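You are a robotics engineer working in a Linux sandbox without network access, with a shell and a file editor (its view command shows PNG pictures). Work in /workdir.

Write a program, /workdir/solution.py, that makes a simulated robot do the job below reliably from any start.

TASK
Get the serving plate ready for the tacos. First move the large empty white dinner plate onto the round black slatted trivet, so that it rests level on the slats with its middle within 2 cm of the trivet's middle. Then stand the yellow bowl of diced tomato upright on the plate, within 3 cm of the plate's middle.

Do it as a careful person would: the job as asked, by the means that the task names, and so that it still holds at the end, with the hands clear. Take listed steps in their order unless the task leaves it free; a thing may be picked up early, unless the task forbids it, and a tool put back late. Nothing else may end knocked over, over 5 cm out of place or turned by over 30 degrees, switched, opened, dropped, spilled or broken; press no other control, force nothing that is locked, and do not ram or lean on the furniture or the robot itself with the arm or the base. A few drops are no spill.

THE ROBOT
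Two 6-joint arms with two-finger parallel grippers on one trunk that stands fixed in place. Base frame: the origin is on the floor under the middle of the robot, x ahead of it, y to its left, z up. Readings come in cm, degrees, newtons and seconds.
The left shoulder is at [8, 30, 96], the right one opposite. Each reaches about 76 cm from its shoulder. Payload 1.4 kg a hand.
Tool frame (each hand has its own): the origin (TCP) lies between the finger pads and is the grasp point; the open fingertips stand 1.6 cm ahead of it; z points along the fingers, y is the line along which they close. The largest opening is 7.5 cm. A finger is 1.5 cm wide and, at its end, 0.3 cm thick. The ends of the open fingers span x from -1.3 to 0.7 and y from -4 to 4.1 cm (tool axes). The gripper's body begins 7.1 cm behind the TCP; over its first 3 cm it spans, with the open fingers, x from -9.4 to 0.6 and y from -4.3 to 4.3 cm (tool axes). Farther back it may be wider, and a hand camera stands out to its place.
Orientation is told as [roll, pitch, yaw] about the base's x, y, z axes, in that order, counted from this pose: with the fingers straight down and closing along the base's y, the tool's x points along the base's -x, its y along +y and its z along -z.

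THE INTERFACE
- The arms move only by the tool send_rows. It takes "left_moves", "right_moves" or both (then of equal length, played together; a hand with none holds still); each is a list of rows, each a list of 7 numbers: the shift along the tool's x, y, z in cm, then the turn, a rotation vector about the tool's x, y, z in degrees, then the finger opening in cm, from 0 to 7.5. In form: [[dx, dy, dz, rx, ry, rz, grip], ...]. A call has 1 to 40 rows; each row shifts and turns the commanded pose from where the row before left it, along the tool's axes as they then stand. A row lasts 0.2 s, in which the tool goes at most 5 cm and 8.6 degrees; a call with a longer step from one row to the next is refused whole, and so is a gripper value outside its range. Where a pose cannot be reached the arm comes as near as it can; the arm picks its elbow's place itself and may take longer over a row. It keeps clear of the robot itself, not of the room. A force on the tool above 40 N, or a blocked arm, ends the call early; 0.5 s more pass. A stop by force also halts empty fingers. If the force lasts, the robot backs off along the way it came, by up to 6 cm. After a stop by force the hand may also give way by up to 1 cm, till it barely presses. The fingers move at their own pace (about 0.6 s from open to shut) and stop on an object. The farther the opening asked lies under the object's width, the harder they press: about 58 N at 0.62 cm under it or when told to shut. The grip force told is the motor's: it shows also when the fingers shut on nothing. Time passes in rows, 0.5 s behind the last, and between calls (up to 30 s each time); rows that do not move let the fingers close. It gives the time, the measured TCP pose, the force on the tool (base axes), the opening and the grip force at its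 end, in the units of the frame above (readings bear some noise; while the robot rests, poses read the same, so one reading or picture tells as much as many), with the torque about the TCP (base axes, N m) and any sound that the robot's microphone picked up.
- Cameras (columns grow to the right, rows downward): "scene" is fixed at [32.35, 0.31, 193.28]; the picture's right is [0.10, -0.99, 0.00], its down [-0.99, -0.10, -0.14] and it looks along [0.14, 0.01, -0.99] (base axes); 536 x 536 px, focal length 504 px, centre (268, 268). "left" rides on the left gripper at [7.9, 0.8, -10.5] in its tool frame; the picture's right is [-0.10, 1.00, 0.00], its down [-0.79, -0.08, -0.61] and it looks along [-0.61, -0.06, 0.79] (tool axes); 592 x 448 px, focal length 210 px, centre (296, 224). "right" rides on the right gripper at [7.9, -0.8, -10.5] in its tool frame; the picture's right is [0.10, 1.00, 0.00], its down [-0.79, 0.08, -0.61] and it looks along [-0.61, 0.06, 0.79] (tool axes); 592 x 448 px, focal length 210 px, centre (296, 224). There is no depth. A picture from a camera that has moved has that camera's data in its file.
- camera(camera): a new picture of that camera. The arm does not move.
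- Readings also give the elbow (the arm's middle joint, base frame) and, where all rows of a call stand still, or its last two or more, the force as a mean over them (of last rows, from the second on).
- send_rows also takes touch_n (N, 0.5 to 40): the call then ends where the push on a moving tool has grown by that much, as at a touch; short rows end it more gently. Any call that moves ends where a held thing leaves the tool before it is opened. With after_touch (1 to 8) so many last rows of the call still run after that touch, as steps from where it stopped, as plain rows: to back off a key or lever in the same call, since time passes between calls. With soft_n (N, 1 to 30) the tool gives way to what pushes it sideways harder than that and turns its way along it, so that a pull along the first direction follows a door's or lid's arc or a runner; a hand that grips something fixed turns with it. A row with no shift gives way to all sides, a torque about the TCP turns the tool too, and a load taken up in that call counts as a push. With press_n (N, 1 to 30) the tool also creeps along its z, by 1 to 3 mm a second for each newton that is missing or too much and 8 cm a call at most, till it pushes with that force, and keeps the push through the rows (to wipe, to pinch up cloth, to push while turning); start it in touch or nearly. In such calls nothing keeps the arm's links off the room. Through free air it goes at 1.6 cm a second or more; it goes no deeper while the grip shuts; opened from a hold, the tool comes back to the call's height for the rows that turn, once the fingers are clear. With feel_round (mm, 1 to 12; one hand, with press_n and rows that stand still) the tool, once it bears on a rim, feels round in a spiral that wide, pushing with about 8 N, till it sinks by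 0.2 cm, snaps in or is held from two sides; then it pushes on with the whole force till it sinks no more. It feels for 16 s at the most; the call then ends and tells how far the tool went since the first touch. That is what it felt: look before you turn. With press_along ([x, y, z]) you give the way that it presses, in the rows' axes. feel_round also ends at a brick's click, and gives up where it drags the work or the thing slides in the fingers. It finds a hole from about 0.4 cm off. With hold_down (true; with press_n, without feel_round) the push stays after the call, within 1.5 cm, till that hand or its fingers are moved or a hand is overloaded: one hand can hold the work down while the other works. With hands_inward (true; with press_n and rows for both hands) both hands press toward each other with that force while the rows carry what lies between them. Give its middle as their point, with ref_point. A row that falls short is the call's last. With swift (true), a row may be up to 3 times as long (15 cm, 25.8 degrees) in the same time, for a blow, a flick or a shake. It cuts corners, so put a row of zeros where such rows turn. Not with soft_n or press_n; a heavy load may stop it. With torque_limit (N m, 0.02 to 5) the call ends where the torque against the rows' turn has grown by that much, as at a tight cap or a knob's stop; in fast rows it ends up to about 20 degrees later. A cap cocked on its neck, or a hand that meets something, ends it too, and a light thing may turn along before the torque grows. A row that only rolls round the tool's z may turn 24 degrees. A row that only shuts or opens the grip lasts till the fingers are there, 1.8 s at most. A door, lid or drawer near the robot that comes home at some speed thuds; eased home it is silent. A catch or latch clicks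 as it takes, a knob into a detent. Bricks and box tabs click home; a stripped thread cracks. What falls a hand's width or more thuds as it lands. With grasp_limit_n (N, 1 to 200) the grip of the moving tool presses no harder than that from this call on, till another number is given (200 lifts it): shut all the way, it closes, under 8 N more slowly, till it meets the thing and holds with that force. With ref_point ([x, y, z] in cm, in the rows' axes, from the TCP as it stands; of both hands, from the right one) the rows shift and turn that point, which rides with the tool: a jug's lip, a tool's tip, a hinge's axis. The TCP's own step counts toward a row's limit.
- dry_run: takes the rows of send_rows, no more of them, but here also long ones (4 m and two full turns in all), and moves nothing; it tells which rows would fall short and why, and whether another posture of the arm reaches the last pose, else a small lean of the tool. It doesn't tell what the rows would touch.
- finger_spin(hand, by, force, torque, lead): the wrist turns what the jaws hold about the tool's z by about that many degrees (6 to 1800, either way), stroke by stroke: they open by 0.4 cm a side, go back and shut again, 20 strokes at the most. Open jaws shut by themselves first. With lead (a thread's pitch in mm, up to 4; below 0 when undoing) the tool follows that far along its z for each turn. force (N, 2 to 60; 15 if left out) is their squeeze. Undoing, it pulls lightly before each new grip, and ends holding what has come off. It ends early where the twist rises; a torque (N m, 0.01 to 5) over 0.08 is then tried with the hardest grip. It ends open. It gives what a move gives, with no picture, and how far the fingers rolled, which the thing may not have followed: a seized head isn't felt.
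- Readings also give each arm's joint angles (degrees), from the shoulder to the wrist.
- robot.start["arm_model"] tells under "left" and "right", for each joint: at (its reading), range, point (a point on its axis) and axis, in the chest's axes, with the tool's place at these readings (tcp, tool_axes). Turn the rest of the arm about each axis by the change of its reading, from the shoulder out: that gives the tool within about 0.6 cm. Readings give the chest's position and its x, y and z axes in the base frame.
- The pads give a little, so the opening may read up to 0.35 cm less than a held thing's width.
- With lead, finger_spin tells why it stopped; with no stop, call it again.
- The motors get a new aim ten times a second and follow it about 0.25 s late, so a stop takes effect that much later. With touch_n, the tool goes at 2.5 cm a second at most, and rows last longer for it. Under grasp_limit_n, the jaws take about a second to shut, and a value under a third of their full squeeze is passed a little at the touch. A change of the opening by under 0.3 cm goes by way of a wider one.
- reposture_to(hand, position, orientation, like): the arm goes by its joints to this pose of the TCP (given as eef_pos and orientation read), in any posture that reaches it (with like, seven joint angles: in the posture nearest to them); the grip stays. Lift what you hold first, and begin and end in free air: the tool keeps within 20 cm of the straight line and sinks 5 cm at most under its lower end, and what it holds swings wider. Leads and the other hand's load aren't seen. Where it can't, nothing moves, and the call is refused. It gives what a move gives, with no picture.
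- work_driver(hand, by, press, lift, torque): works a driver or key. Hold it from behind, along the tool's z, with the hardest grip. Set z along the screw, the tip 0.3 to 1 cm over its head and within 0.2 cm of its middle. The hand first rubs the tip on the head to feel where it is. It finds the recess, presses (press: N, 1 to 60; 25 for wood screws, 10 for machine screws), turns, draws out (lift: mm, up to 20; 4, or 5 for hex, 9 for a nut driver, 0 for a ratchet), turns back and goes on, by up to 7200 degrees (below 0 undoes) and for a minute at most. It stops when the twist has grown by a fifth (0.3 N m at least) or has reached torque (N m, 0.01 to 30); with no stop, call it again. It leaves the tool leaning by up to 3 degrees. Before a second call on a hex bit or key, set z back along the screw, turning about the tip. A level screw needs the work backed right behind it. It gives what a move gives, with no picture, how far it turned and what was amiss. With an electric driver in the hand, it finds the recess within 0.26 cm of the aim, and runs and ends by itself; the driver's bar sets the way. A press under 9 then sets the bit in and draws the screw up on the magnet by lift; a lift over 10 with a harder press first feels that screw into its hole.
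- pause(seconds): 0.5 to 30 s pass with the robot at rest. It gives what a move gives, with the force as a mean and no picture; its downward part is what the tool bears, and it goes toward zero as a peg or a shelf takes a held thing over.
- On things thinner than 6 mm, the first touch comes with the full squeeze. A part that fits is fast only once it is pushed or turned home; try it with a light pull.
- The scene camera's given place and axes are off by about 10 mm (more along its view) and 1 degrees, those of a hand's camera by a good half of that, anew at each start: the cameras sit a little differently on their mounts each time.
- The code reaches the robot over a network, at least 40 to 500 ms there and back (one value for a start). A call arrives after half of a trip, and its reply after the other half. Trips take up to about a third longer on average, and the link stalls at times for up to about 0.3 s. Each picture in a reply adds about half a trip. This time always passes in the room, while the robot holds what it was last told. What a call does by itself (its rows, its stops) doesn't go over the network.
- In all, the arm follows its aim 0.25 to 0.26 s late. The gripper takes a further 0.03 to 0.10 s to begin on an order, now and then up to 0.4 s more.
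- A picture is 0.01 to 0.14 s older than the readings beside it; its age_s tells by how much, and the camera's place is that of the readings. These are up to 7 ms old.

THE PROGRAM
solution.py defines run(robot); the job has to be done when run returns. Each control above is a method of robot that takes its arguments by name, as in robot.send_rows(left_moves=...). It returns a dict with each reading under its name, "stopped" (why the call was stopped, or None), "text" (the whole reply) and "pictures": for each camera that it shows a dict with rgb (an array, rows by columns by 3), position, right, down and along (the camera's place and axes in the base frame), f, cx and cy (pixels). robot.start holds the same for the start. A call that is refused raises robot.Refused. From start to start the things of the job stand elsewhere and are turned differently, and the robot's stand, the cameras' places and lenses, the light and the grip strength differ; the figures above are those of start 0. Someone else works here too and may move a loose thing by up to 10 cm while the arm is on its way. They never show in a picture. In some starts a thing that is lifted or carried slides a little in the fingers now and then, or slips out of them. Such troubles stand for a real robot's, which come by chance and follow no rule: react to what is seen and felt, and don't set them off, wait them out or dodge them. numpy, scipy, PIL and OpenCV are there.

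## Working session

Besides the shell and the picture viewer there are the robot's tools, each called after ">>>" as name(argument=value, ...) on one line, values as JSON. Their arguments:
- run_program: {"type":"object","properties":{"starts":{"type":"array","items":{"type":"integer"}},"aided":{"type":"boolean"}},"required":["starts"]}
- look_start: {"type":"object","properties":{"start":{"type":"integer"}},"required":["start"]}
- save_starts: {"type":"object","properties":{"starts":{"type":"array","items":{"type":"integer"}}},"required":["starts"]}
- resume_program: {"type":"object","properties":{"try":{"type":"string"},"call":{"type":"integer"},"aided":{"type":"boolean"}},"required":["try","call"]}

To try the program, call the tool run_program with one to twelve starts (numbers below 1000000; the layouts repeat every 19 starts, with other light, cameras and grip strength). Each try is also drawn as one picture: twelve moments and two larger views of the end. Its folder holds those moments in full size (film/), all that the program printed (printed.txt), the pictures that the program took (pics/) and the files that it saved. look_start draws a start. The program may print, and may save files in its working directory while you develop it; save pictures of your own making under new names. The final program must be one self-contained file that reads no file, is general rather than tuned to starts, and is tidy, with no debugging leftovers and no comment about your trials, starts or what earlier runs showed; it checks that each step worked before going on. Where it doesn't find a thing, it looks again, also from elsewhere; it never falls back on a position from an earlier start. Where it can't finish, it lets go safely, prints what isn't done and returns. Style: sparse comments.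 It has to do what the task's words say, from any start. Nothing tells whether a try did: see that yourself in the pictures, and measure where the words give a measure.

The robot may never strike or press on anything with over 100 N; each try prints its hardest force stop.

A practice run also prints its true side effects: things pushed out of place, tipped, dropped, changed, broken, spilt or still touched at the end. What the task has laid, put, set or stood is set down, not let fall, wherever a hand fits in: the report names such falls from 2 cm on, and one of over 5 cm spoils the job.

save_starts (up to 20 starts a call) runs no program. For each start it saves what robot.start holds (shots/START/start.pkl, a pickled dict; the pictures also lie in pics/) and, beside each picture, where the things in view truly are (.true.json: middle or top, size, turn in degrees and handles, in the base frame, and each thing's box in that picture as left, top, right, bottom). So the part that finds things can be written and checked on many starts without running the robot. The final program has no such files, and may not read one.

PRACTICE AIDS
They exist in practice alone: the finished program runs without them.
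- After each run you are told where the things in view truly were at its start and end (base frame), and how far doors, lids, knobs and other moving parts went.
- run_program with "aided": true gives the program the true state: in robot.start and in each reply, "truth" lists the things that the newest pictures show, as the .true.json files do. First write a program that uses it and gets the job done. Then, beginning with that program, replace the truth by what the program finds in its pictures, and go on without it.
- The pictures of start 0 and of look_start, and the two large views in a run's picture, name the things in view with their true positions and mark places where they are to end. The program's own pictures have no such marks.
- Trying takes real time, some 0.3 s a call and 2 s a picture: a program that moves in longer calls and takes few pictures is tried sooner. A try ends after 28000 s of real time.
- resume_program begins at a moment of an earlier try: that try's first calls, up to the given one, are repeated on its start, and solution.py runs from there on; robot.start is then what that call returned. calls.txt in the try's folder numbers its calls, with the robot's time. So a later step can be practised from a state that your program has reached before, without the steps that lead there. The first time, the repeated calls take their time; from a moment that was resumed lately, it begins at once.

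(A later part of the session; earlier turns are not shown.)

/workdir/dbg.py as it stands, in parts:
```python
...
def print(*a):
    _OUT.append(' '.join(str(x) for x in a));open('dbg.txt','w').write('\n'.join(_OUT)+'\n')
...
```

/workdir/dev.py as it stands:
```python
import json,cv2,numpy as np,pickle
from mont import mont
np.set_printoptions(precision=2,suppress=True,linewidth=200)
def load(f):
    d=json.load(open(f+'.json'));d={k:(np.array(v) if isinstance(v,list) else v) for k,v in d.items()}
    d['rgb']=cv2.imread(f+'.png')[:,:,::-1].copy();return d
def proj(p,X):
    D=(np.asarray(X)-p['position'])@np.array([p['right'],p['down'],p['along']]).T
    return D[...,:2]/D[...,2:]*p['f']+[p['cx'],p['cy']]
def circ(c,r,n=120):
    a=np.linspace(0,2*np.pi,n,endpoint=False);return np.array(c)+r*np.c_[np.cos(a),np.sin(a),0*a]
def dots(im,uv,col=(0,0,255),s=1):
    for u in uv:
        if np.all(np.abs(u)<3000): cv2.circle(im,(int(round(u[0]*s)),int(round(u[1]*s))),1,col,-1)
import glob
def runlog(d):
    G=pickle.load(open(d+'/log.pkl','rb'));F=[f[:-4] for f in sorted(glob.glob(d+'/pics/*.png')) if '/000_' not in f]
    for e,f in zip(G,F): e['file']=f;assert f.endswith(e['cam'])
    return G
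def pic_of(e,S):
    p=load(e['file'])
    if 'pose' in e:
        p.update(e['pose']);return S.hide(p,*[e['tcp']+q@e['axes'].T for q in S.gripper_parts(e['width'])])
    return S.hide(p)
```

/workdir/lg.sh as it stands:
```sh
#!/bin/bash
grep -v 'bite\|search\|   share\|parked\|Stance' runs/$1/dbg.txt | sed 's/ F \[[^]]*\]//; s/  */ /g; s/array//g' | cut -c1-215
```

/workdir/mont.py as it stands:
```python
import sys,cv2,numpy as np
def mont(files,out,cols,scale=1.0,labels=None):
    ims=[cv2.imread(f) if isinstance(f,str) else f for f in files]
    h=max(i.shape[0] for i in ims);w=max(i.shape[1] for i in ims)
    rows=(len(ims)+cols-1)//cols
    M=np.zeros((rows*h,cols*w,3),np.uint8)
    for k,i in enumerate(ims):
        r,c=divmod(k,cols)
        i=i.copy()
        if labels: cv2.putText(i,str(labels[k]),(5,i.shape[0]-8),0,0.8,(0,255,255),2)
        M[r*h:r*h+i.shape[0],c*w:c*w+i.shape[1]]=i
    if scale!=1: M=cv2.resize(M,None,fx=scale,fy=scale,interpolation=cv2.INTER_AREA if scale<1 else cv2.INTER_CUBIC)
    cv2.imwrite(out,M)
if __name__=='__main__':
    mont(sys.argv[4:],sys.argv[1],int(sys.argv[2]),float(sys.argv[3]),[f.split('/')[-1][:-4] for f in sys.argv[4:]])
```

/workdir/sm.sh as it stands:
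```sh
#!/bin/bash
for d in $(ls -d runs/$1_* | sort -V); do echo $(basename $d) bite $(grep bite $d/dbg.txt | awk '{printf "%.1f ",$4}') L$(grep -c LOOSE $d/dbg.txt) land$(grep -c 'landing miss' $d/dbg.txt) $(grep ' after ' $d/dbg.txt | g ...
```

```bash
cd /workdir; ./sm.sh 025
```

```text
025_start29 bite 3.8 3.6 3.7 3.7 3.5 3.5 2.8 2.9 2.3 2.3 2.2 L0 land1 tilt 0.8 tilt 2.4 true 0 0 0
025_start33 bite 4.0 3.9 4.1 4.1 4.0 4.0 4.1 2.5 2.4 2.5 2.5 2.5 2.5 L0 land2 tilt 0.8 tilt 0.5 true 0 0 0
025_start36 bite 4.0 4.0 4.1 4.0 3.9 3.9 3.9 4.2 4.3 2.4 2.4 2.3 2.3 2.3 L0 land1 tilt 0.8 tilt 0.5 true 0 0 0
025_start37 bite 4.0 4.0 3.9 3.8 4.0 4.3 2.4 2.4 2.3 2.4 2.5 2.4 L0 land1 tilt 0.7 tilt 0.5 true 0 0 0
025_start38 bite 4.0 4.0 4.0 4.1 4.0 4.0 2.4 2.4 2.4 2.4 2.1 2.2 L0 land1 tilt 0.8 tilt 1.2 true 0 0 0
025_start39 bite 3.9 3.7 3.7 3.9 3.8 3.7 2.3 2.2 2.3 2.4 2.4 L0 land1 tilt 0.8 tilt 0.8 true 0 0 0
025_start40 bite 3.8 3.8 3.9 4.0 4.2 4.3 2.5 2.7 2.4 2.3 2.4 L0 land1 tilt 0.6 tilt 0.1 true 0 0 0
025_start41 bite 3.9 4.0 4.0 4.0 4.0 4.3 2.4 2.3 2.2 2.2 2.2 2.2 2.2 2.2 2.2 L0 land1 tilt 1.0 tilt 0.6 true 0 0 0
025_start42 bite 3.5 3.6 3.8 3.8 4.0 4.0 2.3 2.3 2.2 2.2 2.2 2.2 2.3 L0 land1 tilt 1.0 tilt 0.9 true 0 0 0
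025_start43 bite 4.1 4.0 4.0 4.2 4.2 4.2 1.9 1.9 1.5 1.5 1.5 L0 land1 tilt 0.9 tilt 0.6 true 0 0 0
025_start53 bite 2.3 2.3 3.8 3.8 3.7 3.8 3.9 3.8 2.2 2.2 2.2 2.2 2.2 L0 land1 tilt 0.6 tilt 0.6 true 0 0 0
025_start54 bite 3.6 3.6 3.5 3.7 3.6 3.8 2.3 2.2 2.2 2.2 2.3 L0 land1 tilt 0.9 tilt 0.2 true 0 0 0
```

```bash
cd /workdir; ./lg.sh 025_start43 | sed -n '/route bowl/,$p' | grep -v 'view[01]\|plate share\|survey\|after'; python3 - <<'E'
from dev import *
G=runlog('runs/025_start43')
print([e['read']['left_finger_force'] for e in G[20:]])
mont([G[i]['file']+'.png' for i in (20,21,22,23,24,28)],'a.png',3,0.85,[str(i+1) for i in (20,21,22,23,24,28)])
E
```

```text
 54.6 p17 route bowl 2.18 left None
 62.8 p20 view2 [48.47 27.45 98.69] lag [ 0.09 0.09 -0.56] p 70.3 w 3.2 share 0.84 d [ 0.05 -0.09 -0.19] tilt 0.3 err [-0.21 0.84 -0.39] ('B', [55.4, 26.2, 92.6], 0)
 65.6 p21 view3 [49.93 27.29 94.33] lag [ 0.04 0.08 -0.51] p 70.3 w 3.2 share 0.81 d [-0. -0.09 -0.04] tilt 0.2 err [-0.19 0.75 -0.39] ('B', [55.4, 26.2, 92.6], 0)
 68.4 p21 shut [49.93 27.15 93.98] lag [ 0.04 0.12 -0.2 ] p 70.5 w 0.68
 71.0 p22 inspect [50. 27.11 95.73] lag [0.96 0.08 1.47] p 70.7 w 0.65 share 0.69 moved [ 0.02 -0.56 -0.26] n [-3.81 0.02] miss [-0.38 0.61 0.37] err [-0.25 0.71 -0.28] ('B', [55.5, 25.5, 94.1], 4)
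 74.5 p24 inspect [ 49.7 27.64 100.54] lag [1.03 0.13 1.04] p 73.9 w 0.65 share 0.71 moved [ 0.01 -0. -0.01] n [-0.48 -0.37] miss [ 0.17 0.03 -0.22] err [-0.11 0.75 -0.28] ('B', [55.1, 26.0, 98.6], 1)
 79.2 p25 inspect [ 50.27 8.22 100.17] lag [ 0.92 -0.47 1.25] p 68.9 w 0.53 share 0.72 moved [ 0.3 0.01 -0.49] n [-5.66 0.06] miss [-0.34 -0.38 0.15] err [-0.17 0.68 -0.17] ('B', [55.1, 4.5, 98.1], 6)
 81.2 p26 inspect [49.98 8.03 98.18] lag [ 1.05 -0.16 2.11] p 69.5 w 0.55 share 0.72 moved [-0.02 0.06 0.02] n [-3.99 1.78] miss [0.19 0.1 0.6 ] err [ 0.01 1.03 -0.09] ('B', [54.6, 4.0, 96.0], 4)
 83.1 p27 inspect [50.06 8.19 97.37] lag [ 1.07 -0.18 2.13] p 69.5 w 0.55 share 0.67 moved [ 0.01 -0. 0. ] n [-3.9 2.06] miss [0.17 0.16 0.63] err [ 0. 0.99 -0.1 ] ('B', [54.7, 4.2, 95.2], 4)
 85.4 p27 landed [50.19 8.1 96.85] lag [ 0.01 0.29 -0.31] p 68.4 w 0.55
[0.0, 38.0, 38.0, 38.5, 31.4, 32.3, 31.7, 0.0, 0.2]
```

View /workdir/a.png

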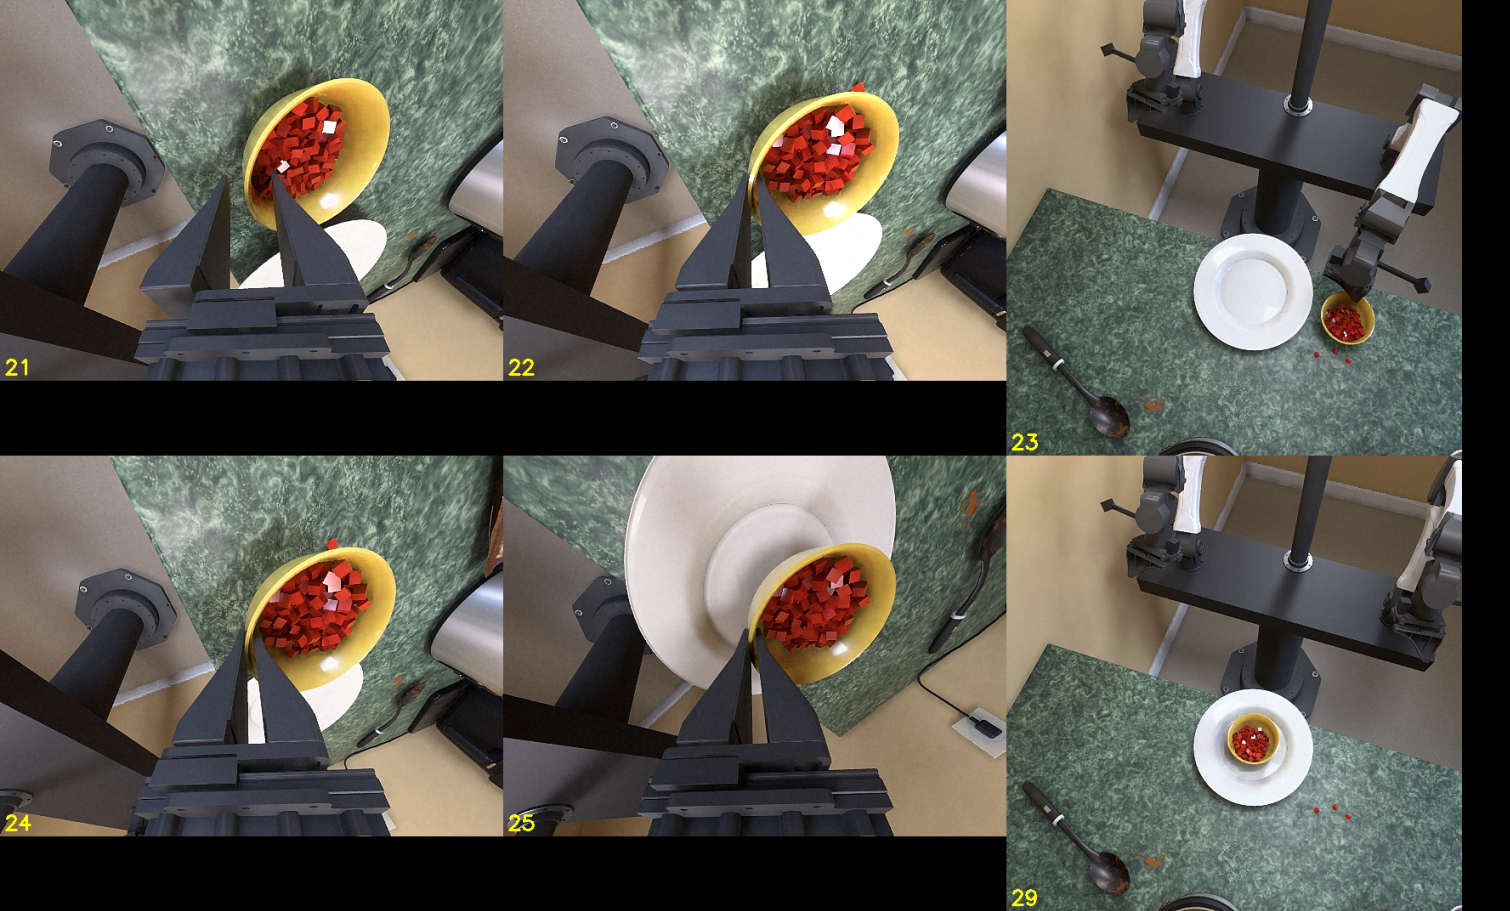

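```bash
cd /workdir && ls && wc -l src/* && cat src/1head.py src/2chain.py src/3vis.py
```

```text
a.png
arm.py
b.png
build.sh
c.png
chain.py
dbg.py
dev.py
e.py
ed.py
hand.py
lg.sh
mont.py
old
pics
runs
shots
sm.sh
solution.py
src
start0
t1.py
u1.py
u2.py
u3.py
u4.py
u4.txt
u5.py
v1.py
v2.py
v3.pkl
v3.py
vis.py
   55 src/1head.py
  110 src/2chain.py
  196 src/3vis.py
  169 src/4hand.py
  151 src/5grasp.py
  325 src/6job.py
   28 src/dbg.py
 1034 total
"""Puts the dinner plate on the trivet, then stands the bowl of tomato on the plate.

Lengths are in cm, angles in degrees and weights in N.
"""
import re
from collections import namedtuple

import cv2
import numpy as np
from scipy import optimize
from scipy.spatial.transform import Rotation as Rot

COUNTER = 90.0
UP = np.array([0.0, 0.0, 1.0])


class Setback(Exception):
    """A step did not go as planned."""


# ---------------------------------------------------------------- the things

def whiteness(rgb):
    return rgb.min(-1) / 160


def greyness(rgb):
    return (rgb[..., 0] + rgb[..., 2] - 2 * rgb[..., 1]) / (rgb.sum(-1) + 30)


def warmth(rgb):
    return np.tanh((rgb[..., 0] - rgb[..., 2]) / 70) + rgb[..., 0] / 200


def redness(rgb):
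    return (rgb[..., 0] - 2 * rgb[..., 1:].max(-1)) / (rgb[..., 0] + 20)


# The feature falls by about contrast across the outline; wall is the side's lean at the rim and its radius of curvature.
Thing = namedtuple("Thing", "name radius height feature contrast wall")
PLATE = Thing("plate", 13.4, 2.4, whiteness, 0.4, None)
TRIVET = Thing("trivet", 7.55, 1.5, greyness, 0.05, None)
BOWL = Thing("bowl", 5.72, 5.05, warmth, 0.4, (5, 9))
PLATE_FLOOR = 0.65

Rim = namedtuple("Rim", "centre normal share", defaults=(UP, 0.0))


# ---------------------------------------------------------------- geometry

FINGERS_DOWN = np.diag([-1.0, 1.0, -1.0])
FINGERS_AHEAD = np.array([[0.0, 0.0, 1.0], [0.0, 1.0, 0.0], [-1.0, 0.0, 0.0]])
STIFFNESS = np.array([80, 80, 80, 10, 10, 10])


def euler(order, angles):
    return Rot.from_euler(order, angles, degrees=True).as_matrix()


def turn(vector):
    return Rot.from_rotvec(vector, degrees=True).as_matrix()


def turn_of(matrix):
    return Rot.from_matrix(matrix).as_rotvec(degrees=True)


def align(a, b):
    """The smallest turn that takes direction a to direction b."""
    return Rot.from_quat([*np.cross(a, b), 1 + a @ b]).as_matrix()


def heading(azimuth):
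    return np.array([np.cos(np.radians(azimuth)), np.sin(np.radians(azimuth)), 0.0])


def azimuth_of(vector):
    return float(np.degrees(np.arctan2(vector[1], vector[0])))


def above(place, height):
    return np.array([place[0], place[1], COUNTER + height])


def apart(a, b):
    return float(np.hypot(a[0] - b[0], a[1] - b[1]))


def off_path(place, begin, end):
    way = (end - begin)[:2]
    share = np.clip((place - begin)[:2] @ way / (way @ way + 1e-9), 0, 1)
    return apart(place, begin[:2] + share * way)


def short_of(goal, start, distance):
    return goal + distance * heading(azimuth_of(start - goal))


def tilt_of(normal):
    return float(np.degrees(np.arccos(min(normal[2], 1.0))))


def pinch_axes(azimuth, pitch, side):
    """Fingers along the azimuth, pitched down, closing in the upright plane; camera left if side is 1."""
    return euler("ZYX", [azimuth, pitch, 90 * side]) @ FINGERS_AHEAD


class Chain:
    """Closed-form model of one arm. Angles: base, shoulder, elbow, wrist pitch, swing, roll."""

    def __init__(self, model, chest):
        point = np.array(model["point"]) + chest
        tcp, axes = np.array(model["tcp"]) + chest, turn(turn_of(np.array(model["tool_axes"]).T))
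        hub = point[6] + axes[:, 2] * ((point[5] - point[6]) @ axes[:, 2])
        self.base = np.array([*point[0][:2], point[1][2]])
        self.offset = np.linalg.norm(point[1] - self.base)
        self.hub = axes.T @ (hub - tcp)
        self.links = np.linalg.norm(np.diff([point[1], point[3], point[4], hub], axis=0), axis=1)
        self.range = np.array(model["range"])[[0, 1, 3, 4, 5, 6]]
        self.range[0] = -120, 120
        self.range[4] -= 90
        self.range[1:4] += (self.angles(tcp, axes)[1:4] - np.array(model["at"])[[1, 3, 4]])[:, None]

    def angles(self, tcp, axes):
        hub = tcp + axes @ self.hub - self.base
        yaw = azimuth_of(hub)
        local = euler("Z", -yaw) @ axes @ FINGERS_AHEAD.T
        pitch, swing = np.arctan2(-local[2, 0], local[0, 0]), np.arcsin(np.clip(local[1, 0], -1, 1))
        roll = np.arctan2(-local[1, 2], local[1, 1])
        upper, fore, last = self.links
        out = np.hypot(*hub[:2]) - self.offset - last * np.cos(pitch)
        down = -hub[2] - last * np.sin(pitch)
        bend = np.arccos(np.clip((out ** 2 + down ** 2 - upper ** 2 - fore ** 2) / (2 * upper * fore), -1, 1))
        lean = np.arctan2(down, out) - np.arctan2(fore * np.sin(bend), upper + fore * np.cos(bend))
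        return np.array([yaw, *np.degrees([lean, bend, pitch - lean - bend, swing, roll])])

    def joints(self, angles):
        """Shoulder, elbow, wrist and hub."""
        slopes = np.radians(np.cumsum(angles[1:4]))
        out = self.offset + np.r_[0, np.cumsum(self.links * np.cos(slopes))]
        down = np.r_[0, np.cumsum(self.links * np.sin(slopes))]
        return self.base + np.outer(out, heading(angles[0])) - np.outer(down, UP)

    def pose(self, angles):
        axes = euler("Z", angles[0]) @ euler("YZX", [sum(angles[1:4]), *angles[4:]]) @ FINGERS_AHEAD
        return self.joints(angles)[3] - axes @ self.hub, axes

    def margin(self, angles):
        """Degrees left to the nearest joint limit; a stretched elbow counts as one."""
        return min(np.min(angles - self.range[:, 0]), np.min(self.range[:, 1] - angles), (angles[2] - 14) / 2)

    def eased(self, tcp, axes):
        """These axes, turned as far as needed to keep the joints off their limits."""
        return self.pose(np.clip(self.angles(tcp, axes), self.range[:, 0] + 6, self.range[:, 1] - 6))[1]

    def sag(self, angles, weight, centre):
        """How far each joint gives under a weight (N) whose centre is told in tool axes."""
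        def height(a):
            tcp, axes = self.pose(a)
            return (tcp + axes @ centre)[2] / 100

        lever = np.degrees([height(angles - d) - height(angles + d) for d in np.eye(6) / 2])
        return np.degrees(weight * lever / STIFFNESS)


# ---------------------------------------------------------------- rims in pictures

SPOKES = 90


def project(pic, points):
    axes = np.array([pic["right"], pic["down"], pic["along"]])
    local = (np.asarray(points) - pic["position"]) @ axes.T
    depth = np.maximum(local[..., 2:], 0.05)
    return local[..., :2] / depth * pic["f"] + [pic["cx"], pic["cy"]]


def sample(image, uv):
    uv = np.asarray(uv, np.float32) - 0.5
    return cv2.remap(image, uv[..., 0], uv[..., 1], cv2.INTER_LINEAR, borderMode=cv2.BORDER_REPLICATE)


def spokes_of(normal):
    return np.array([heading(a) for a in range(0, 360, 360 // SPOKES)]) @ align(UP, normal).T


def hide(pic, *bodies):
    """The picture with its border and these convex bodies marked as hidden."""
    mask = np.ones(pic["rgb"].shape[:2], np.uint8)
    mask[1:-1, 1:-1] = 0
    for body in bodies:
        corners = np.clip(project(pic, body), -3000, 3000).astype(np.int32)
        cv2.fillConvexPoly(mask, cv2.convexHull(corners), 1)
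    return {**pic, "hidden": cv2.dilate(mask, np.ones((9, 9), np.uint8)) | pic.get("hidden", 0)}


def body_of(thing, rim):
    ring = thing.radius * spokes_of(rim.normal)
    return rim.centre + np.vstack([ring, 0.6 * ring - thing.height * rim.normal])


def silhouette(thing, rim, eye):
    """The edges that the thing shows: once round its rim, then once round the outline of a curved wall."""
    spokes = spokes_of(rim.normal)
    points = rim.centre + thing.radius * spokes
    if thing.wall is None:
        return points
    lean, curve = np.radians(thing.wall[0]), thing.wall[1]
    sight = np.arctan2(np.sum((eye - points) * spokes, 1), (eye - points) @ rim.normal)
    sight = np.clip(sight, lean, 1)[:, None]
    bulge = (np.cos(sight) - np.cos(lean)) * spokes - (np.sin(sight) - np.sin(lean)) * rim.normal
    return np.vstack([points, points + curve * bulge])


def fit_rim(pic, thing, guess, doubt, pivot=None):
    """Fit the thing's rim, a circle of known radius, to the edges in a picture.

    doubt: how far the guess may be off sideways, in height, and in tilt about the pivot.
    The result's share tells how much of the circle was seen on an edge.
    """
    image = thing.feature(np.asarray(pic["rgb"], np.float32))
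    free = 1 - pic["hidden"].astype(np.float32)
    pivot = guess.centre if pivot is None else pivot
    scale = np.array(doubt)[[0, 0, 1, 2, 2]]
    ring = silhouette(thing, guess, pic["position"]) - pivot

    def tilts(trials):
        return turn(trials[:, [3, 4, 4]] * [scale[3], scale[4], 0])

    def outline(trials):
        points = ring @ tilts(trials).transpose(0, 2, 1) + pivot + (trials[:, :3] * scale[:3])[:, None]
        uv = project(pic, points)
        outward = (np.roll(uv, -1, 1) - np.roll(uv, 1, 1))[..., ::-1] * [1, -1]
        outward *= np.sign(np.sum(outward * (uv - np.roll(uv, SPOKES // 2, 1)), -1, keepdims=True))
        outward /= np.linalg.norm(outward, axis=-1, keepdims=True) + 1e-9
        return uv, outward, sample(free, uv) > 0.99

    rng = np.random.default_rng(0)
    pixels = pic["f"] / np.linalg.norm(guess.centre - pic["position"])
    trials, jitter = rng.normal(size=(3000, 5)), np.eye(5)
    for reach in np.geomspace(np.clip(0.5 * doubt[0] * pixels, 4, 0.3 * thing.radius * pixels), 2, 7):
        smooth = cv2.GaussianBlur(image, (0, 0), reach / 2)
        uv, outward, shown = outline(trials)
        fall = (sample(smooth, uv - reach * outward) - sample(smooth, uv + reach * outward)) / thing.contrast
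        score = np.mean(shown * fall / (1 + np.abs(fall)), 1) - 0.003 * np.sum(trials ** 2, 1)
        elite = trials[np.argsort(-score)[:25]]
        jitter = 0.4 * np.cov(elite.T) + 0.1 * jitter
        trials = np.vstack([elite, np.repeat(elite, 40, 0) + rng.multivariate_normal(np.zeros(5), jitter, 1000)])

    best, smooth = elite[0], cv2.GaussianBlur(image, (0, 0), 0.7)
    for reach in (6, 4, 3):
        uv, outward, shown = (part[0] for part in outline(best[None]))
        steps = np.arange(-reach, reach + 0.01, 0.25)
        line = uv[:, None] + steps[:, None] * outward[:, None]
        fall = sample(smooth, line - outward[:, None]) - sample(smooth, line + outward[:, None])
        edge = line[np.arange(len(uv)), fall.argmax(1)]
        found = shown & (fall.max(1) > 0.25 * thing.contrast)

        def misses(trial):
            return np.sum((outline(trial[None])[0][0] - edge) * outward, 1)[found]

        best = optimize.least_squares(lambda t: np.r_[np.tanh(misses(t) / 1.5), t], best, diff_step=1e-4).x
    tilt = tilts(best[None])[0]
    share = np.sum(np.abs(misses(best)) < 0.9 + 0.06 * pixels) / len(ring)
    return Rim(pivot + tilt @ (guess.centre - pivot) + best[:3] * scale[:3], tilt @ guess.normal, share)


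# ---------------------------------------------------------------- the scene camera

CELL = 0.2
GRID = np.dstack(np.mgrid[20:95:CELL, -70:70:CELL])


def top_view(pic, image, height):
    """An image of this camera as it would look from straight above, on a plane over the counter."""
    plane = np.dstack([GRID, np.full(GRID.shape[:2], COUNTER + height)])
    return sample(np.asarray(image, np.float32), project(pic, plane))


def kernel_grid(radius):
    n = int(radius / CELL) + 5
    x, y = np.mgrid[-n:n + 1, -n:n + 1] * CELL
    return x, y, np.hypot(x, y) + 1e-6


def band_mean(values, inner, outer):
    r = kernel_grid(outer)[2]
    band = ((r >= inner) & (r <= outer)).astype(np.float32)
    return cv2.filter2D(values.astype(np.float32), -1, band / band.sum())


def ring_score(rgb, thing, shown):
    """Per cell, the share of a rim around it across which the thing's feature falls outward."""
    gx, gy = np.gradient(cv2.GaussianBlur(thing.feature(rgb), (0, 0), 1.2))
    weight = shown / (np.hypot(gx, gy) + thing.contrast / 10)
    scores = []
    for radius in thing.radius * np.array([0.975, 1, 1.025, 1.05]):
        x, y, r = kernel_grid(radius)
        ring = np.exp(-8 * (r - radius) ** 2)
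        ring /= -ring.sum() * r
        scores.append(cv2.filter2D(gx * weight, -1, ring * x) + cv2.filter2D(gy * weight, -1, ring * y))
    return np.max(scores, axis=0)


def looks_like(rgb, thing, shown):
    """Per cell, whether the colours around it are those of the thing."""
    def mean(values, inner, outer):
        return band_mean(values * shown, inner, outer) / (band_mean(shown, inner, outer) + 1e-3)

    if thing is BOWL:
        return mean(redness(rgb) > 0.1, 0, 4) > 0.2
    grey, white = mean(greyness(rgb), 0, thing.radius - 0.5), mean(whiteness(rgb), 0, thing.radius - 0.5)
    if thing is PLATE:
        return white > 0.75
    return (np.abs(grey + 0.02) < 0.06) & (white > 0.2) & (white < 1)


def at_height(pic, point, height):
    """The point on the same line of sight that lies this far over the counter."""
    ray = point - pic["position"]
    return point + ray * (COUNTER + height - point[2]) / ray[2]


def search(pic, thing, near=None):
    """The middle of the thing's rim as if it stood on the counter, or None."""
    rgb = top_view(pic, pic["rgb"], thing.height)
    shown = 1 - top_view(pic, pic["hidden"], thing.height)
    visible = band_mean(shown, thing.radius - 0.3, thing.radius + 0.3)
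    score = ring_score(rgb, thing, shown) * looks_like(rgb, thing, shown) / (0.7 * visible + 0.3)
    score *= visible > 0.6 if near is None else (visible > 0.22) & (np.linalg.norm(GRID - near[:2], axis=-1) < 13)
    cell = np.unravel_index(np.argmax(score), score.shape)
    note('search',thing.name,GRID[cell],'score %.2f vis %.2f'%(score[cell],visible[cell]))  #dbg
    if score[cell] < 0.3:
        return None
    rim = fit_rim(pic, thing, Rim(above(GRID[cell], thing.height)), (0.7, 1.5, 1))
    note('   share %.2f'%rim.share)  #dbg
    if rim.share < 0.07 + 0.48 * visible[cell]:
        return None
    return at_height(pic, rim.centre, thing.height)


def bare_counter(pic):
    grey = cv2.GaussianBlur(greyness(top_view(pic, pic["rgb"], 0)), (0, 0), 3)
    shown = top_view(pic, pic["hidden"], 0) < 0.5
    return shown & (grey < np.percentile(grey[shown], 25) + 0.033)


def at_counter_edge(pic, trivet):
    before = np.all(np.abs(GRID - trivet[:2] + [TRIVET.radius + 1.4, 0]) < [0.5, 4], axis=-1)
    note('edge %.2f'%np.mean(bare_counter(pic)[before]))  #dbg
    return np.sum(bare_counter(pic)[before]) < 0.3 * np.sum(before)


def bare_spots(pic, thing, place):
    """Places where the counter has room for the thing, the nearest first."""
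    itself = hide(pic, body_of(thing, Rim(place)))["hidden"] - pic["hidden"]
    bare = bare_counter(pic) | (top_view(pic, itself, 0) > 0.5)
    spots = GRID[::12, ::12][band_mean(bare, 0, thing.radius + 1)[::12, ::12] > 0.985]
    return sorted(spots, key=lambda spot: apart(spot, place))
```

```bash
cd /workdir && cat src/4hand.py src/5grasp.py
```

```text
# ---------------------------------------------------------------- the arms

# One finger's outline as the hand camera sees it (tool axes; y counts outward from the pad).
FINGER = np.array([[-3.82, 0.16, -2.2], [-0.62, 0.04, 1.5], [0.45, 0.05, 1.77], [0.43, 0.28, 1.77],
                   [0.48, 0.75, -0.95], [0.55, 2.12, -4.37]])


def in_tool(pic, tcp, axes, width):
    """A hand camera's picture with the camera's place and axes told in the tool frame."""
    local = {key: axes.T @ np.asarray(pic[key]) for key in ("right", "down", "along")}
    return {**pic, **local, "position": axes.T @ (np.asarray(pic["position"]) - tcp), "width": width}


def finger_outline(width, sign):
    return (FINGER + [0, width / 2, 0]) * [1, sign, 1]


def normals_of(uv, ahead):
    along = ahead - uv
    return along[:, ::-1] * [1, -1] / (np.linalg.norm(along, axis=1, keepdims=True) + 1e-9)


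def outline_match(view, shifts):
    """How well the fingers' outline lies on edges, for each shift of the camera."""
    points, ahead = [], []
    for sign in (-1, 1):
        outline = finger_outline(view["width"], sign)
        for a, b, count in zip(outline, outline[1:], (14, 2, 2, 7, 12)):
            parts = (np.arange(count)[:, None] + 0.5) / count
            points += list(a + parts * (b - a))
            ahead += list(a + (parts + 0.01) * (b - a))
    normals = normals_of(project(view, points), project(view, ahead))
    smooth = cv2.GaussianBlur(np.log(np.asarray(view["rgb"], np.float32) + 25), (0, 0), 1.1)
    smooth = 2 * smooth - smooth.mean(-1, keepdims=True)
    gv, gu = np.gradient(smooth, axis=(0, 1))
    uv = project(view, np.array(points) - shifts[:, None])
    gu, gv = sample(gu, uv), sample(gv, uv)
    across = np.linalg.norm(gu * normals[:, :1] + gv * normals[:, 1:], axis=-1)
    along = np.linalg.norm(gu * normals[:, 1:] - gv * normals[:, :1], axis=-1)
    return ((across - along) / (across + along + 0.1)).mean(1)


def mount_shift(views):
    """Where the hand camera really sits, from where the fingers show in its pictures."""
    axes = np.array([views[0][key] for key in ("right", "down", "along")])
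    best = np.zeros(3)
    for step, count in ((0.14, 11), (0.04, 4)):
        grid = np.mgrid[-count:count + 1, -count:count + 1, -count:count + 1].reshape(3, -1).T
        shifts = best + grid * [step, step, 2 * step] @ axes
        score = np.mean([outline_match(view, shifts) for view in views], axis=0)
        best = shifts[np.argmax(score)]
    return best, float(score.max())


def gripper_parts(width):
    def box(xs, ys, zs):
        return [[x, y, z] for x in xs for y in ys for z in zs]

    parts = [box((-9.4, 0.7), (-4.4, 4.4), (-6.6, -10)), box((-7.5, -1.2), (-3.1, 3.1), (-10, -13.5))]
    for sign in (-1, 1):
        root = box((-7.5, 0.6), (sign * width / 2, sign * (width / 2 + 2.2)), (-6.6,))
        parts.append([*finger_outline(width, sign), *root])
    return [np.array(part) for part in parts]


class Arm:
    """One arm. Its axes are the read ones times skew, the wrist's error as the hand camera shows it."""

    def __init__(self, robot, name):
        self.robot, self.name = robot, name
        self.side = 1 if name == "left" else -1
        self.chain = Chain(robot.start["arm_model"][name], np.array(robot.start["chest position"]))
        self.skew, self.mount = np.eye(3), np.zeros(3)
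        self.most_skew, self.most_sag = 10, 6.3
        self.read(robot.start)
        self.command, self.grip = (self.tcp, self.read_axes), min(self.width, 7.5)
        self.views = [in_tool(robot.start["pictures"][name], self.tcp, self.read_axes, self.width)]

    def read(self, reply):
        self.reply = reply  #dbg
        self.tcp = np.array(reply[self.name + "_eef_pos"])
        self.read_axes = euler("xyz", reply[self.name + "_orientation"]) @ FINGERS_DOWN
        self.width, self.squeeze = reply[self.name + "_grip_width"], reply[self.name + "_finger_force"]

    @property
    def axes(self):
        return self.read_axes @ self.skew

    def follow(self, path, step=3.0, swing=7.0, dwell=0, **options):
        """Go through (tcp, axes[, grip]) poses on straight lines."""
        moves = []
        for tcp, axes, *grip in path:
            begin, frame = self.command
            shift, spin = tcp - begin, turn_of(frame.T @ axes @ self.skew.T)
            count = int(max(np.linalg.norm(shift) / step, np.linalg.norm(spin) / swing)) + 1
            grips = np.linspace(self.grip, grip[0] if grip else self.grip, count + 1)
            for i in range(1, count + 1):
                row = [float(v) for v in (*self.command[1].T @ shift / count, *spin / count, grips[i])]
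                self.command, self.grip = (begin + shift * i / count, frame @ turn(spin * i / count)), row[6]
                moves.append((row, self.command))
        self.send(moves + [([0.0] * 6 + [self.grip], self.command)] * dwell, options)

    def send(self, moves, options):
        """Play the rows, going on past one that falls only slightly short."""
        lost = 0
        while moves:
            reply = self.robot.send_rows(**{self.name + "_moves": [row for row, _ in moves[:40]]}, **options)
            self.read(reply)
            if reply["stopped"] or "out of reach" in reply["text"]: st(self,'STOP',[l for l in reply['text'].split('\n') if not l.startswith(('left_','right_','chest','clock'))])  #dbg
            if reply["stopped"]:
                self.command = self.tcp, self.read_axes
                if "blocked" in reply["text"]:
                    self.most_sag -= 0.6
                raise Setback(reply["stopped"])
            short = re.search(r"row (\d+):.*short by ([\d.]+) cm and ([\d.]+) degrees", reply["text"])
            done = int(short[1]) if short else 40
            if short:
                lost += float(short[2]) + float(short[3]) / 6
            if lost > 1.2:
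                self.command = moves[done - 1][1]
                raise Setback("a pose was out of reach")
            moves = moves[done:]

    def settle(self, tcp, tolerance):
        """Make up for what the soft joints fall short by."""
        for _ in range(2):
            miss = tcp - self.tcp
            if np.linalg.norm(miss) > tolerance:
                note('  settle',miss)  #dbg
                self.follow([(self.command[0] + np.clip(0.8 * miss, -1, 1), self.command[1] @ self.skew)], step=0.6)

    def sweep(self, tcp, axes, grip):
        """Go to a pose by the joints, which keeps large turns within their ranges."""
        begin, end = self.chain.angles(self.tcp, self.axes), self.chain.angles(tcp, axes)
        count = int(np.abs(end - begin).max() / 5) + 1
        floor = min(self.tcp[2], tcp[2])
        path = [self.chain.pose(angles) for angles in np.linspace(begin, end, count + 1)[1:]]
        self.follow([(np.array([*p[:2], max(p[2], floor)]), a, grip) for p, a in path], step=4.5, swing=8.4)

    def bearing(self, tcp, axes, weight, centre):
        """The pose to ask for so that the hand sags to this one under a load."""
        angles = self.chain.angles(tcp, axes)
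        return self.chain.pose(angles - self.chain.sag(angles, weight, centre))

    def parts(self):
        return [self.tcp + part @ self.axes.T for part in gripper_parts(self.width)]

    def look(self):
        """A hand camera picture, with the known errors taken out of its pose and the gripper hidden."""
        pic = self.robot.camera(camera=self.name)["pictures"][self.name]
        view = in_tool(pic, self.tcp, self.read_axes, self.width)
        if len(self.views) < 4 and self.width > 2:
            self.views.append(view)
            shift, score = mount_shift(self.views)
            self.mount = shift if score > 0.25 else self.mount
        pose = {key: self.axes @ view[key] for key in ("right", "down", "along")}
        pose["position"] = self.tcp + self.axes @ (view["position"] + self.mount)
        LOG[-1].update(pose=pose,tcp=self.tcp,axes=self.axes,width=self.width);savelog()  #dbg
        return hide({**pic, **pose}, *self.parts())

    def level_by(self, rim):
        """Learn the wrist's error from a rim that should lie level; returns that rim set right."""
        if tilt_of(rim.normal) > self.most_skew:
            return rim
        righting = align(rim.normal, UP)
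        self.skew, self.most_skew = self.read_axes.T @ righting @ self.axes, 5
        return Rim(self.tcp + righting @ (rim.centre - self.tcp), UP, rim.share)


# ---------------------------------------------------------------- taking things by the rim

# squeeze: the most that the fingers may press; pressing hard would flick a tilted bowl upright.
# way: steps to the grasp, as (distance from the rim's middle, height over the rim, added pitch).
# landing: steps between borne and standing, as (added height, added pitch, share of the weight borne).
# held: the rim's middle ahead of and over the TCP when it hangs level, at the first of the pitches.
Pinch = namedtuple("Pinch", "weight squeeze opening swings pitches way landing held")
PINCH = {
    PLATE: Pinch(6.2, 200, 3.5, (22, 27, 17, 32, 11), (8.5,),
                 [(17, 8.6, 23.5), (16, 5.1, 17.5), (15.7, 1.0, 15.5), (10.4, 0.5, 13.5), (10.6, 0.1, 10.5)],
                 [(0.75, 2.5, 0.8), (0.55, 9.5, 0)], (11.1, 0.45)),
    BOWL: Pinch(2.5, 36, 3.2, (0, 15, -15, 30, -30, 50, -50), (71, 66, 60, 54, 46),
                [(9, 10, 0), (7.3, 6, 0), (6.6, 3.2, 0), (5.25, -0.95, 0), (5.25, -0.95, 0)],
                [(0.1, 0, 0.9), (-0.4, 0, 0)], (5.25, 0.85)),
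}
HAND_POINTS = np.array([[x, sign * y, z] for sign in (-1, 1) for xs, y, zs in (
    ((-9.4, -4.4, 0.7), 4.3, (-7, -11)), ((6, 10.5), 2.8, (-9, -13)), ((-4, 0), 3, (-2,)), ((0,), 2, (1.6,)))
    for x in xs for z in zs])
EMPTY, FIRM = 0.08, 18

Stance = namedtuple("Stance", "cost azimuth pitch")


def pose_at(arm, rim, stance, step):
    distance, height, pitch = step
    lie, ahead = align(UP, rim.normal), heading(stance.azimuth)
    roll = turn(turn_of(lie) @ ahead * ahead)
    return (rim.centre + lie @ (height * UP - distance * ahead),
            roll @ pinch_axes(stance.azimuth, stance.pitch + pitch, arm.side))


def best_stance(arm, thing, rim, others):
    """How to hold the thing at this place: within the joints' ranges, with little sag, clear of the others."""
    pinch, chain, best = PINCH[thing], arm.chain, Stance(np.inf, 0, 0)
    for pitch in pinch.pitches:
        for swing in pinch.swings:
            cost = 0.02 * abs(swing - pinch.swings[0]) + 0.06 * (pinch.pitches[0] - pitch)
            if cost >= best.cost:
                continue
            stance = Stance(0, azimuth_of(rim.centre - chain.base) + arm.side * swing, pitch)
            steps = [*pinch.way[:-1], (pinch.held[0], 3, 0)]
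            poses = [pose_at(arm, rim, stance, step) for step in steps]
            tcp, axes = poses[-1]
            asked = arm.bearing(tcp, axes, pinch.weight, axes.T @ (rim.centre + 3 * UP - tcp))
            margin = min(chain.margin(chain.angles(*pose)) for pose in [*poses, asked])
            sag = np.linalg.norm(asked[0] - tcp)
            cost += 0.5 * max(0, 8 - margin) + 0.1 * max(0, sag - 4) + 3 * max(0, sag - arm.most_sag)
            points = poses[-2][0] + HAND_POINTS @ poses[-2][1].T
            for other, top in others.items():
                gap = min(max(apart(point, top) - other.radius, point[2] - top[2]) for point in points)
                cost += 3 * max(0, 0.7 - gap)
            best = min(best, stance._replace(cost=cost))
    return best


def draw_out(arm, pinch):
    """Open the fingers gently and take them back along the way in."""
    tcp, axes = arm.command[0], arm.command[1] @ arm.skew
    azimuth = azimuth_of(axes[:, 2])
    way = [(tcp - distance * heading(azimuth) + height * UP, turn(pitch * heading(azimuth + 90)) @ axes)
           for distance, height, pitch in np.subtract(pinch.way[-2:0:-1], pinch.way[-1])]
    easing = [(tcp, axes, grip) for grip in (0.5, 1.0, 1.6) if grip > arm.width - 0.3]
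    arm.follow([*easing, (*way[0], pinch.opening)], swing=1.2, dwell=1)
    arm.follow(way[1:], step=1.2)


class Load:
    """A thing in the fingers. Its place is told by its foot, the middle of its underside.

    offset: what to add to a place in the scene camera's view to get it in the arm's.
    """

    def __init__(self, arm, thing, stance, offset):
        self.arm, self.thing, self.pinch = arm, thing, PINCH[thing]
        self.stance, self.offset = stance, offset
        level = pinch_axes(0, self.pinch.pitches[0], arm.side)
        self.centre, self.normal = level.T @ [self.pinch.held[0], 0, self.pinch.held[1]], level.T @ UP
        self.aim, self.share = self.foot, 0.5

    @property
    def rim(self):
        return Rim(self.arm.tcp + self.arm.axes @ self.centre, self.arm.axes @ self.normal)

    @property
    def foot(self):
        return self.rim.centre - self.thing.height * self.rim.normal

    def pose(self, foot, stance, added_pitch=0.0, borne=1.0):
        axes = pinch_axes(stance.azimuth, self.pinch.pitches[0], self.arm.side)
        across = heading(stance.azimuth + 90)
        axes = turn((stance.pitch - self.pinch.pitches[0]) * across) @ align(axes @ self.normal, UP) @ axes
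        tcp = foot - axes @ (self.centre - self.thing.height * self.normal)
        return self.arm.bearing(tcp, turn(added_pitch * across) @ axes, borne * self.pinch.weight, self.centre)

    @property
    def bite(self):
        """How far the rim reaches in between the fingers, from their tips."""
        ring = self.centre + self.thing.radius * spokes_of(self.normal)
        return 1.6 - ring[np.argmin(np.linalg.norm(ring, axis=1)), 2]

    def is_held(self):
        for _ in range(3):
            if self.arm.width > EMPTY and self.arm.squeeze < FIRM:
                st(self.arm,'LOOSE',self.arm.squeeze)  #dbg
                self.arm.follow([], dwell=3)
        return self.arm.width > EMPTY

    def inspect(self):
        """See how the thing sits in the fingers; returns the picture with the thing hidden."""
        if not self.is_held():
            raise Setback(f"the {self.thing.name} slipped out of the fingers")
        arm, pic = self.arm, self.arm.look()
        rim = fit_rim(pic, self.thing, self.rim, (0.09 * self.thing.radius, 0.4, 4), arm.tcp)
        if rim.share < 0.8 * self.share:
            rim = max(rim, fit_rim(pic, self.thing, self.rim, (2, 1.5, 10), arm.tcp), key=lambda fit: fit.share)
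        st(arm,'inspect','share %.2f'%rim.share,'moved',rim.centre-self.rim.centre,'n',np.degrees(rim.normal[:2]),'miss',self.aim+self.thing.height*rim.normal-rim.centre,'err',err(self.thing,rim.centre),tr(self.thing))  #dbg
        if rim.share > 0.2:
            self.centre, self.normal = arm.axes.T @ (rim.centre - arm.tcp), arm.axes.T @ rim.normal
            self.share = rim.share
        note('     bite %.2f'%self.bite)  #dbg
        if rim.share <= 0.2 or self.bite < 0.18 * self.thing.radius:
            raise Setback(f"the {self.thing.name} does not sit firmly in the fingers")
        return hide(pic, body_of(self.thing, rim))

    def lift(self, level, height):
        rise, pitch, borne = self.pinch.landing[0]
        self.aim = above(self.aim, self.offset[2] + height)
        first = self.pose(above(self.aim, self.offset[2] + level + rise), self.stance, pitch, borne)
        self.arm.follow([first, self.pose(self.aim, self.stance)], step=0.6, swing=2.5)

    def move(self, foot, stance=None):
        stance, distance = stance or self.stance, apart(foot, self.aim)
        count = int(distance / 6) + 2
        path = [self.pose(place, Stance(*between)) for place, between
                in zip(np.linspace(self.aim, foot, count), np.linspace(self.stance, stance, count))]
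        self.aim, self.stance = foot, stance
        self.arm.follow(path, step=1.6 if distance > 4 else 0.6, swing=2.5)

    def set_down(self, level):
        """Lower it until the arm no longer sags under it."""
        foot = above(self.aim, self.offset[2] + level)
        path = [self.pose(foot + rise * UP, self.stance, pitch, borne) for rise, pitch, borne in self.pinch.landing]
        for _ in range(4):
            self.arm.follow(path, step=0.6, swing=2)
            st(self.arm,'landed')  #dbg
            tcp, axes = path[-1]
            if tcp[2] - self.arm.tcp[2] < 0.2 * self.pinch.weight:
                return
            path = [(tcp - UP, axes)]
```

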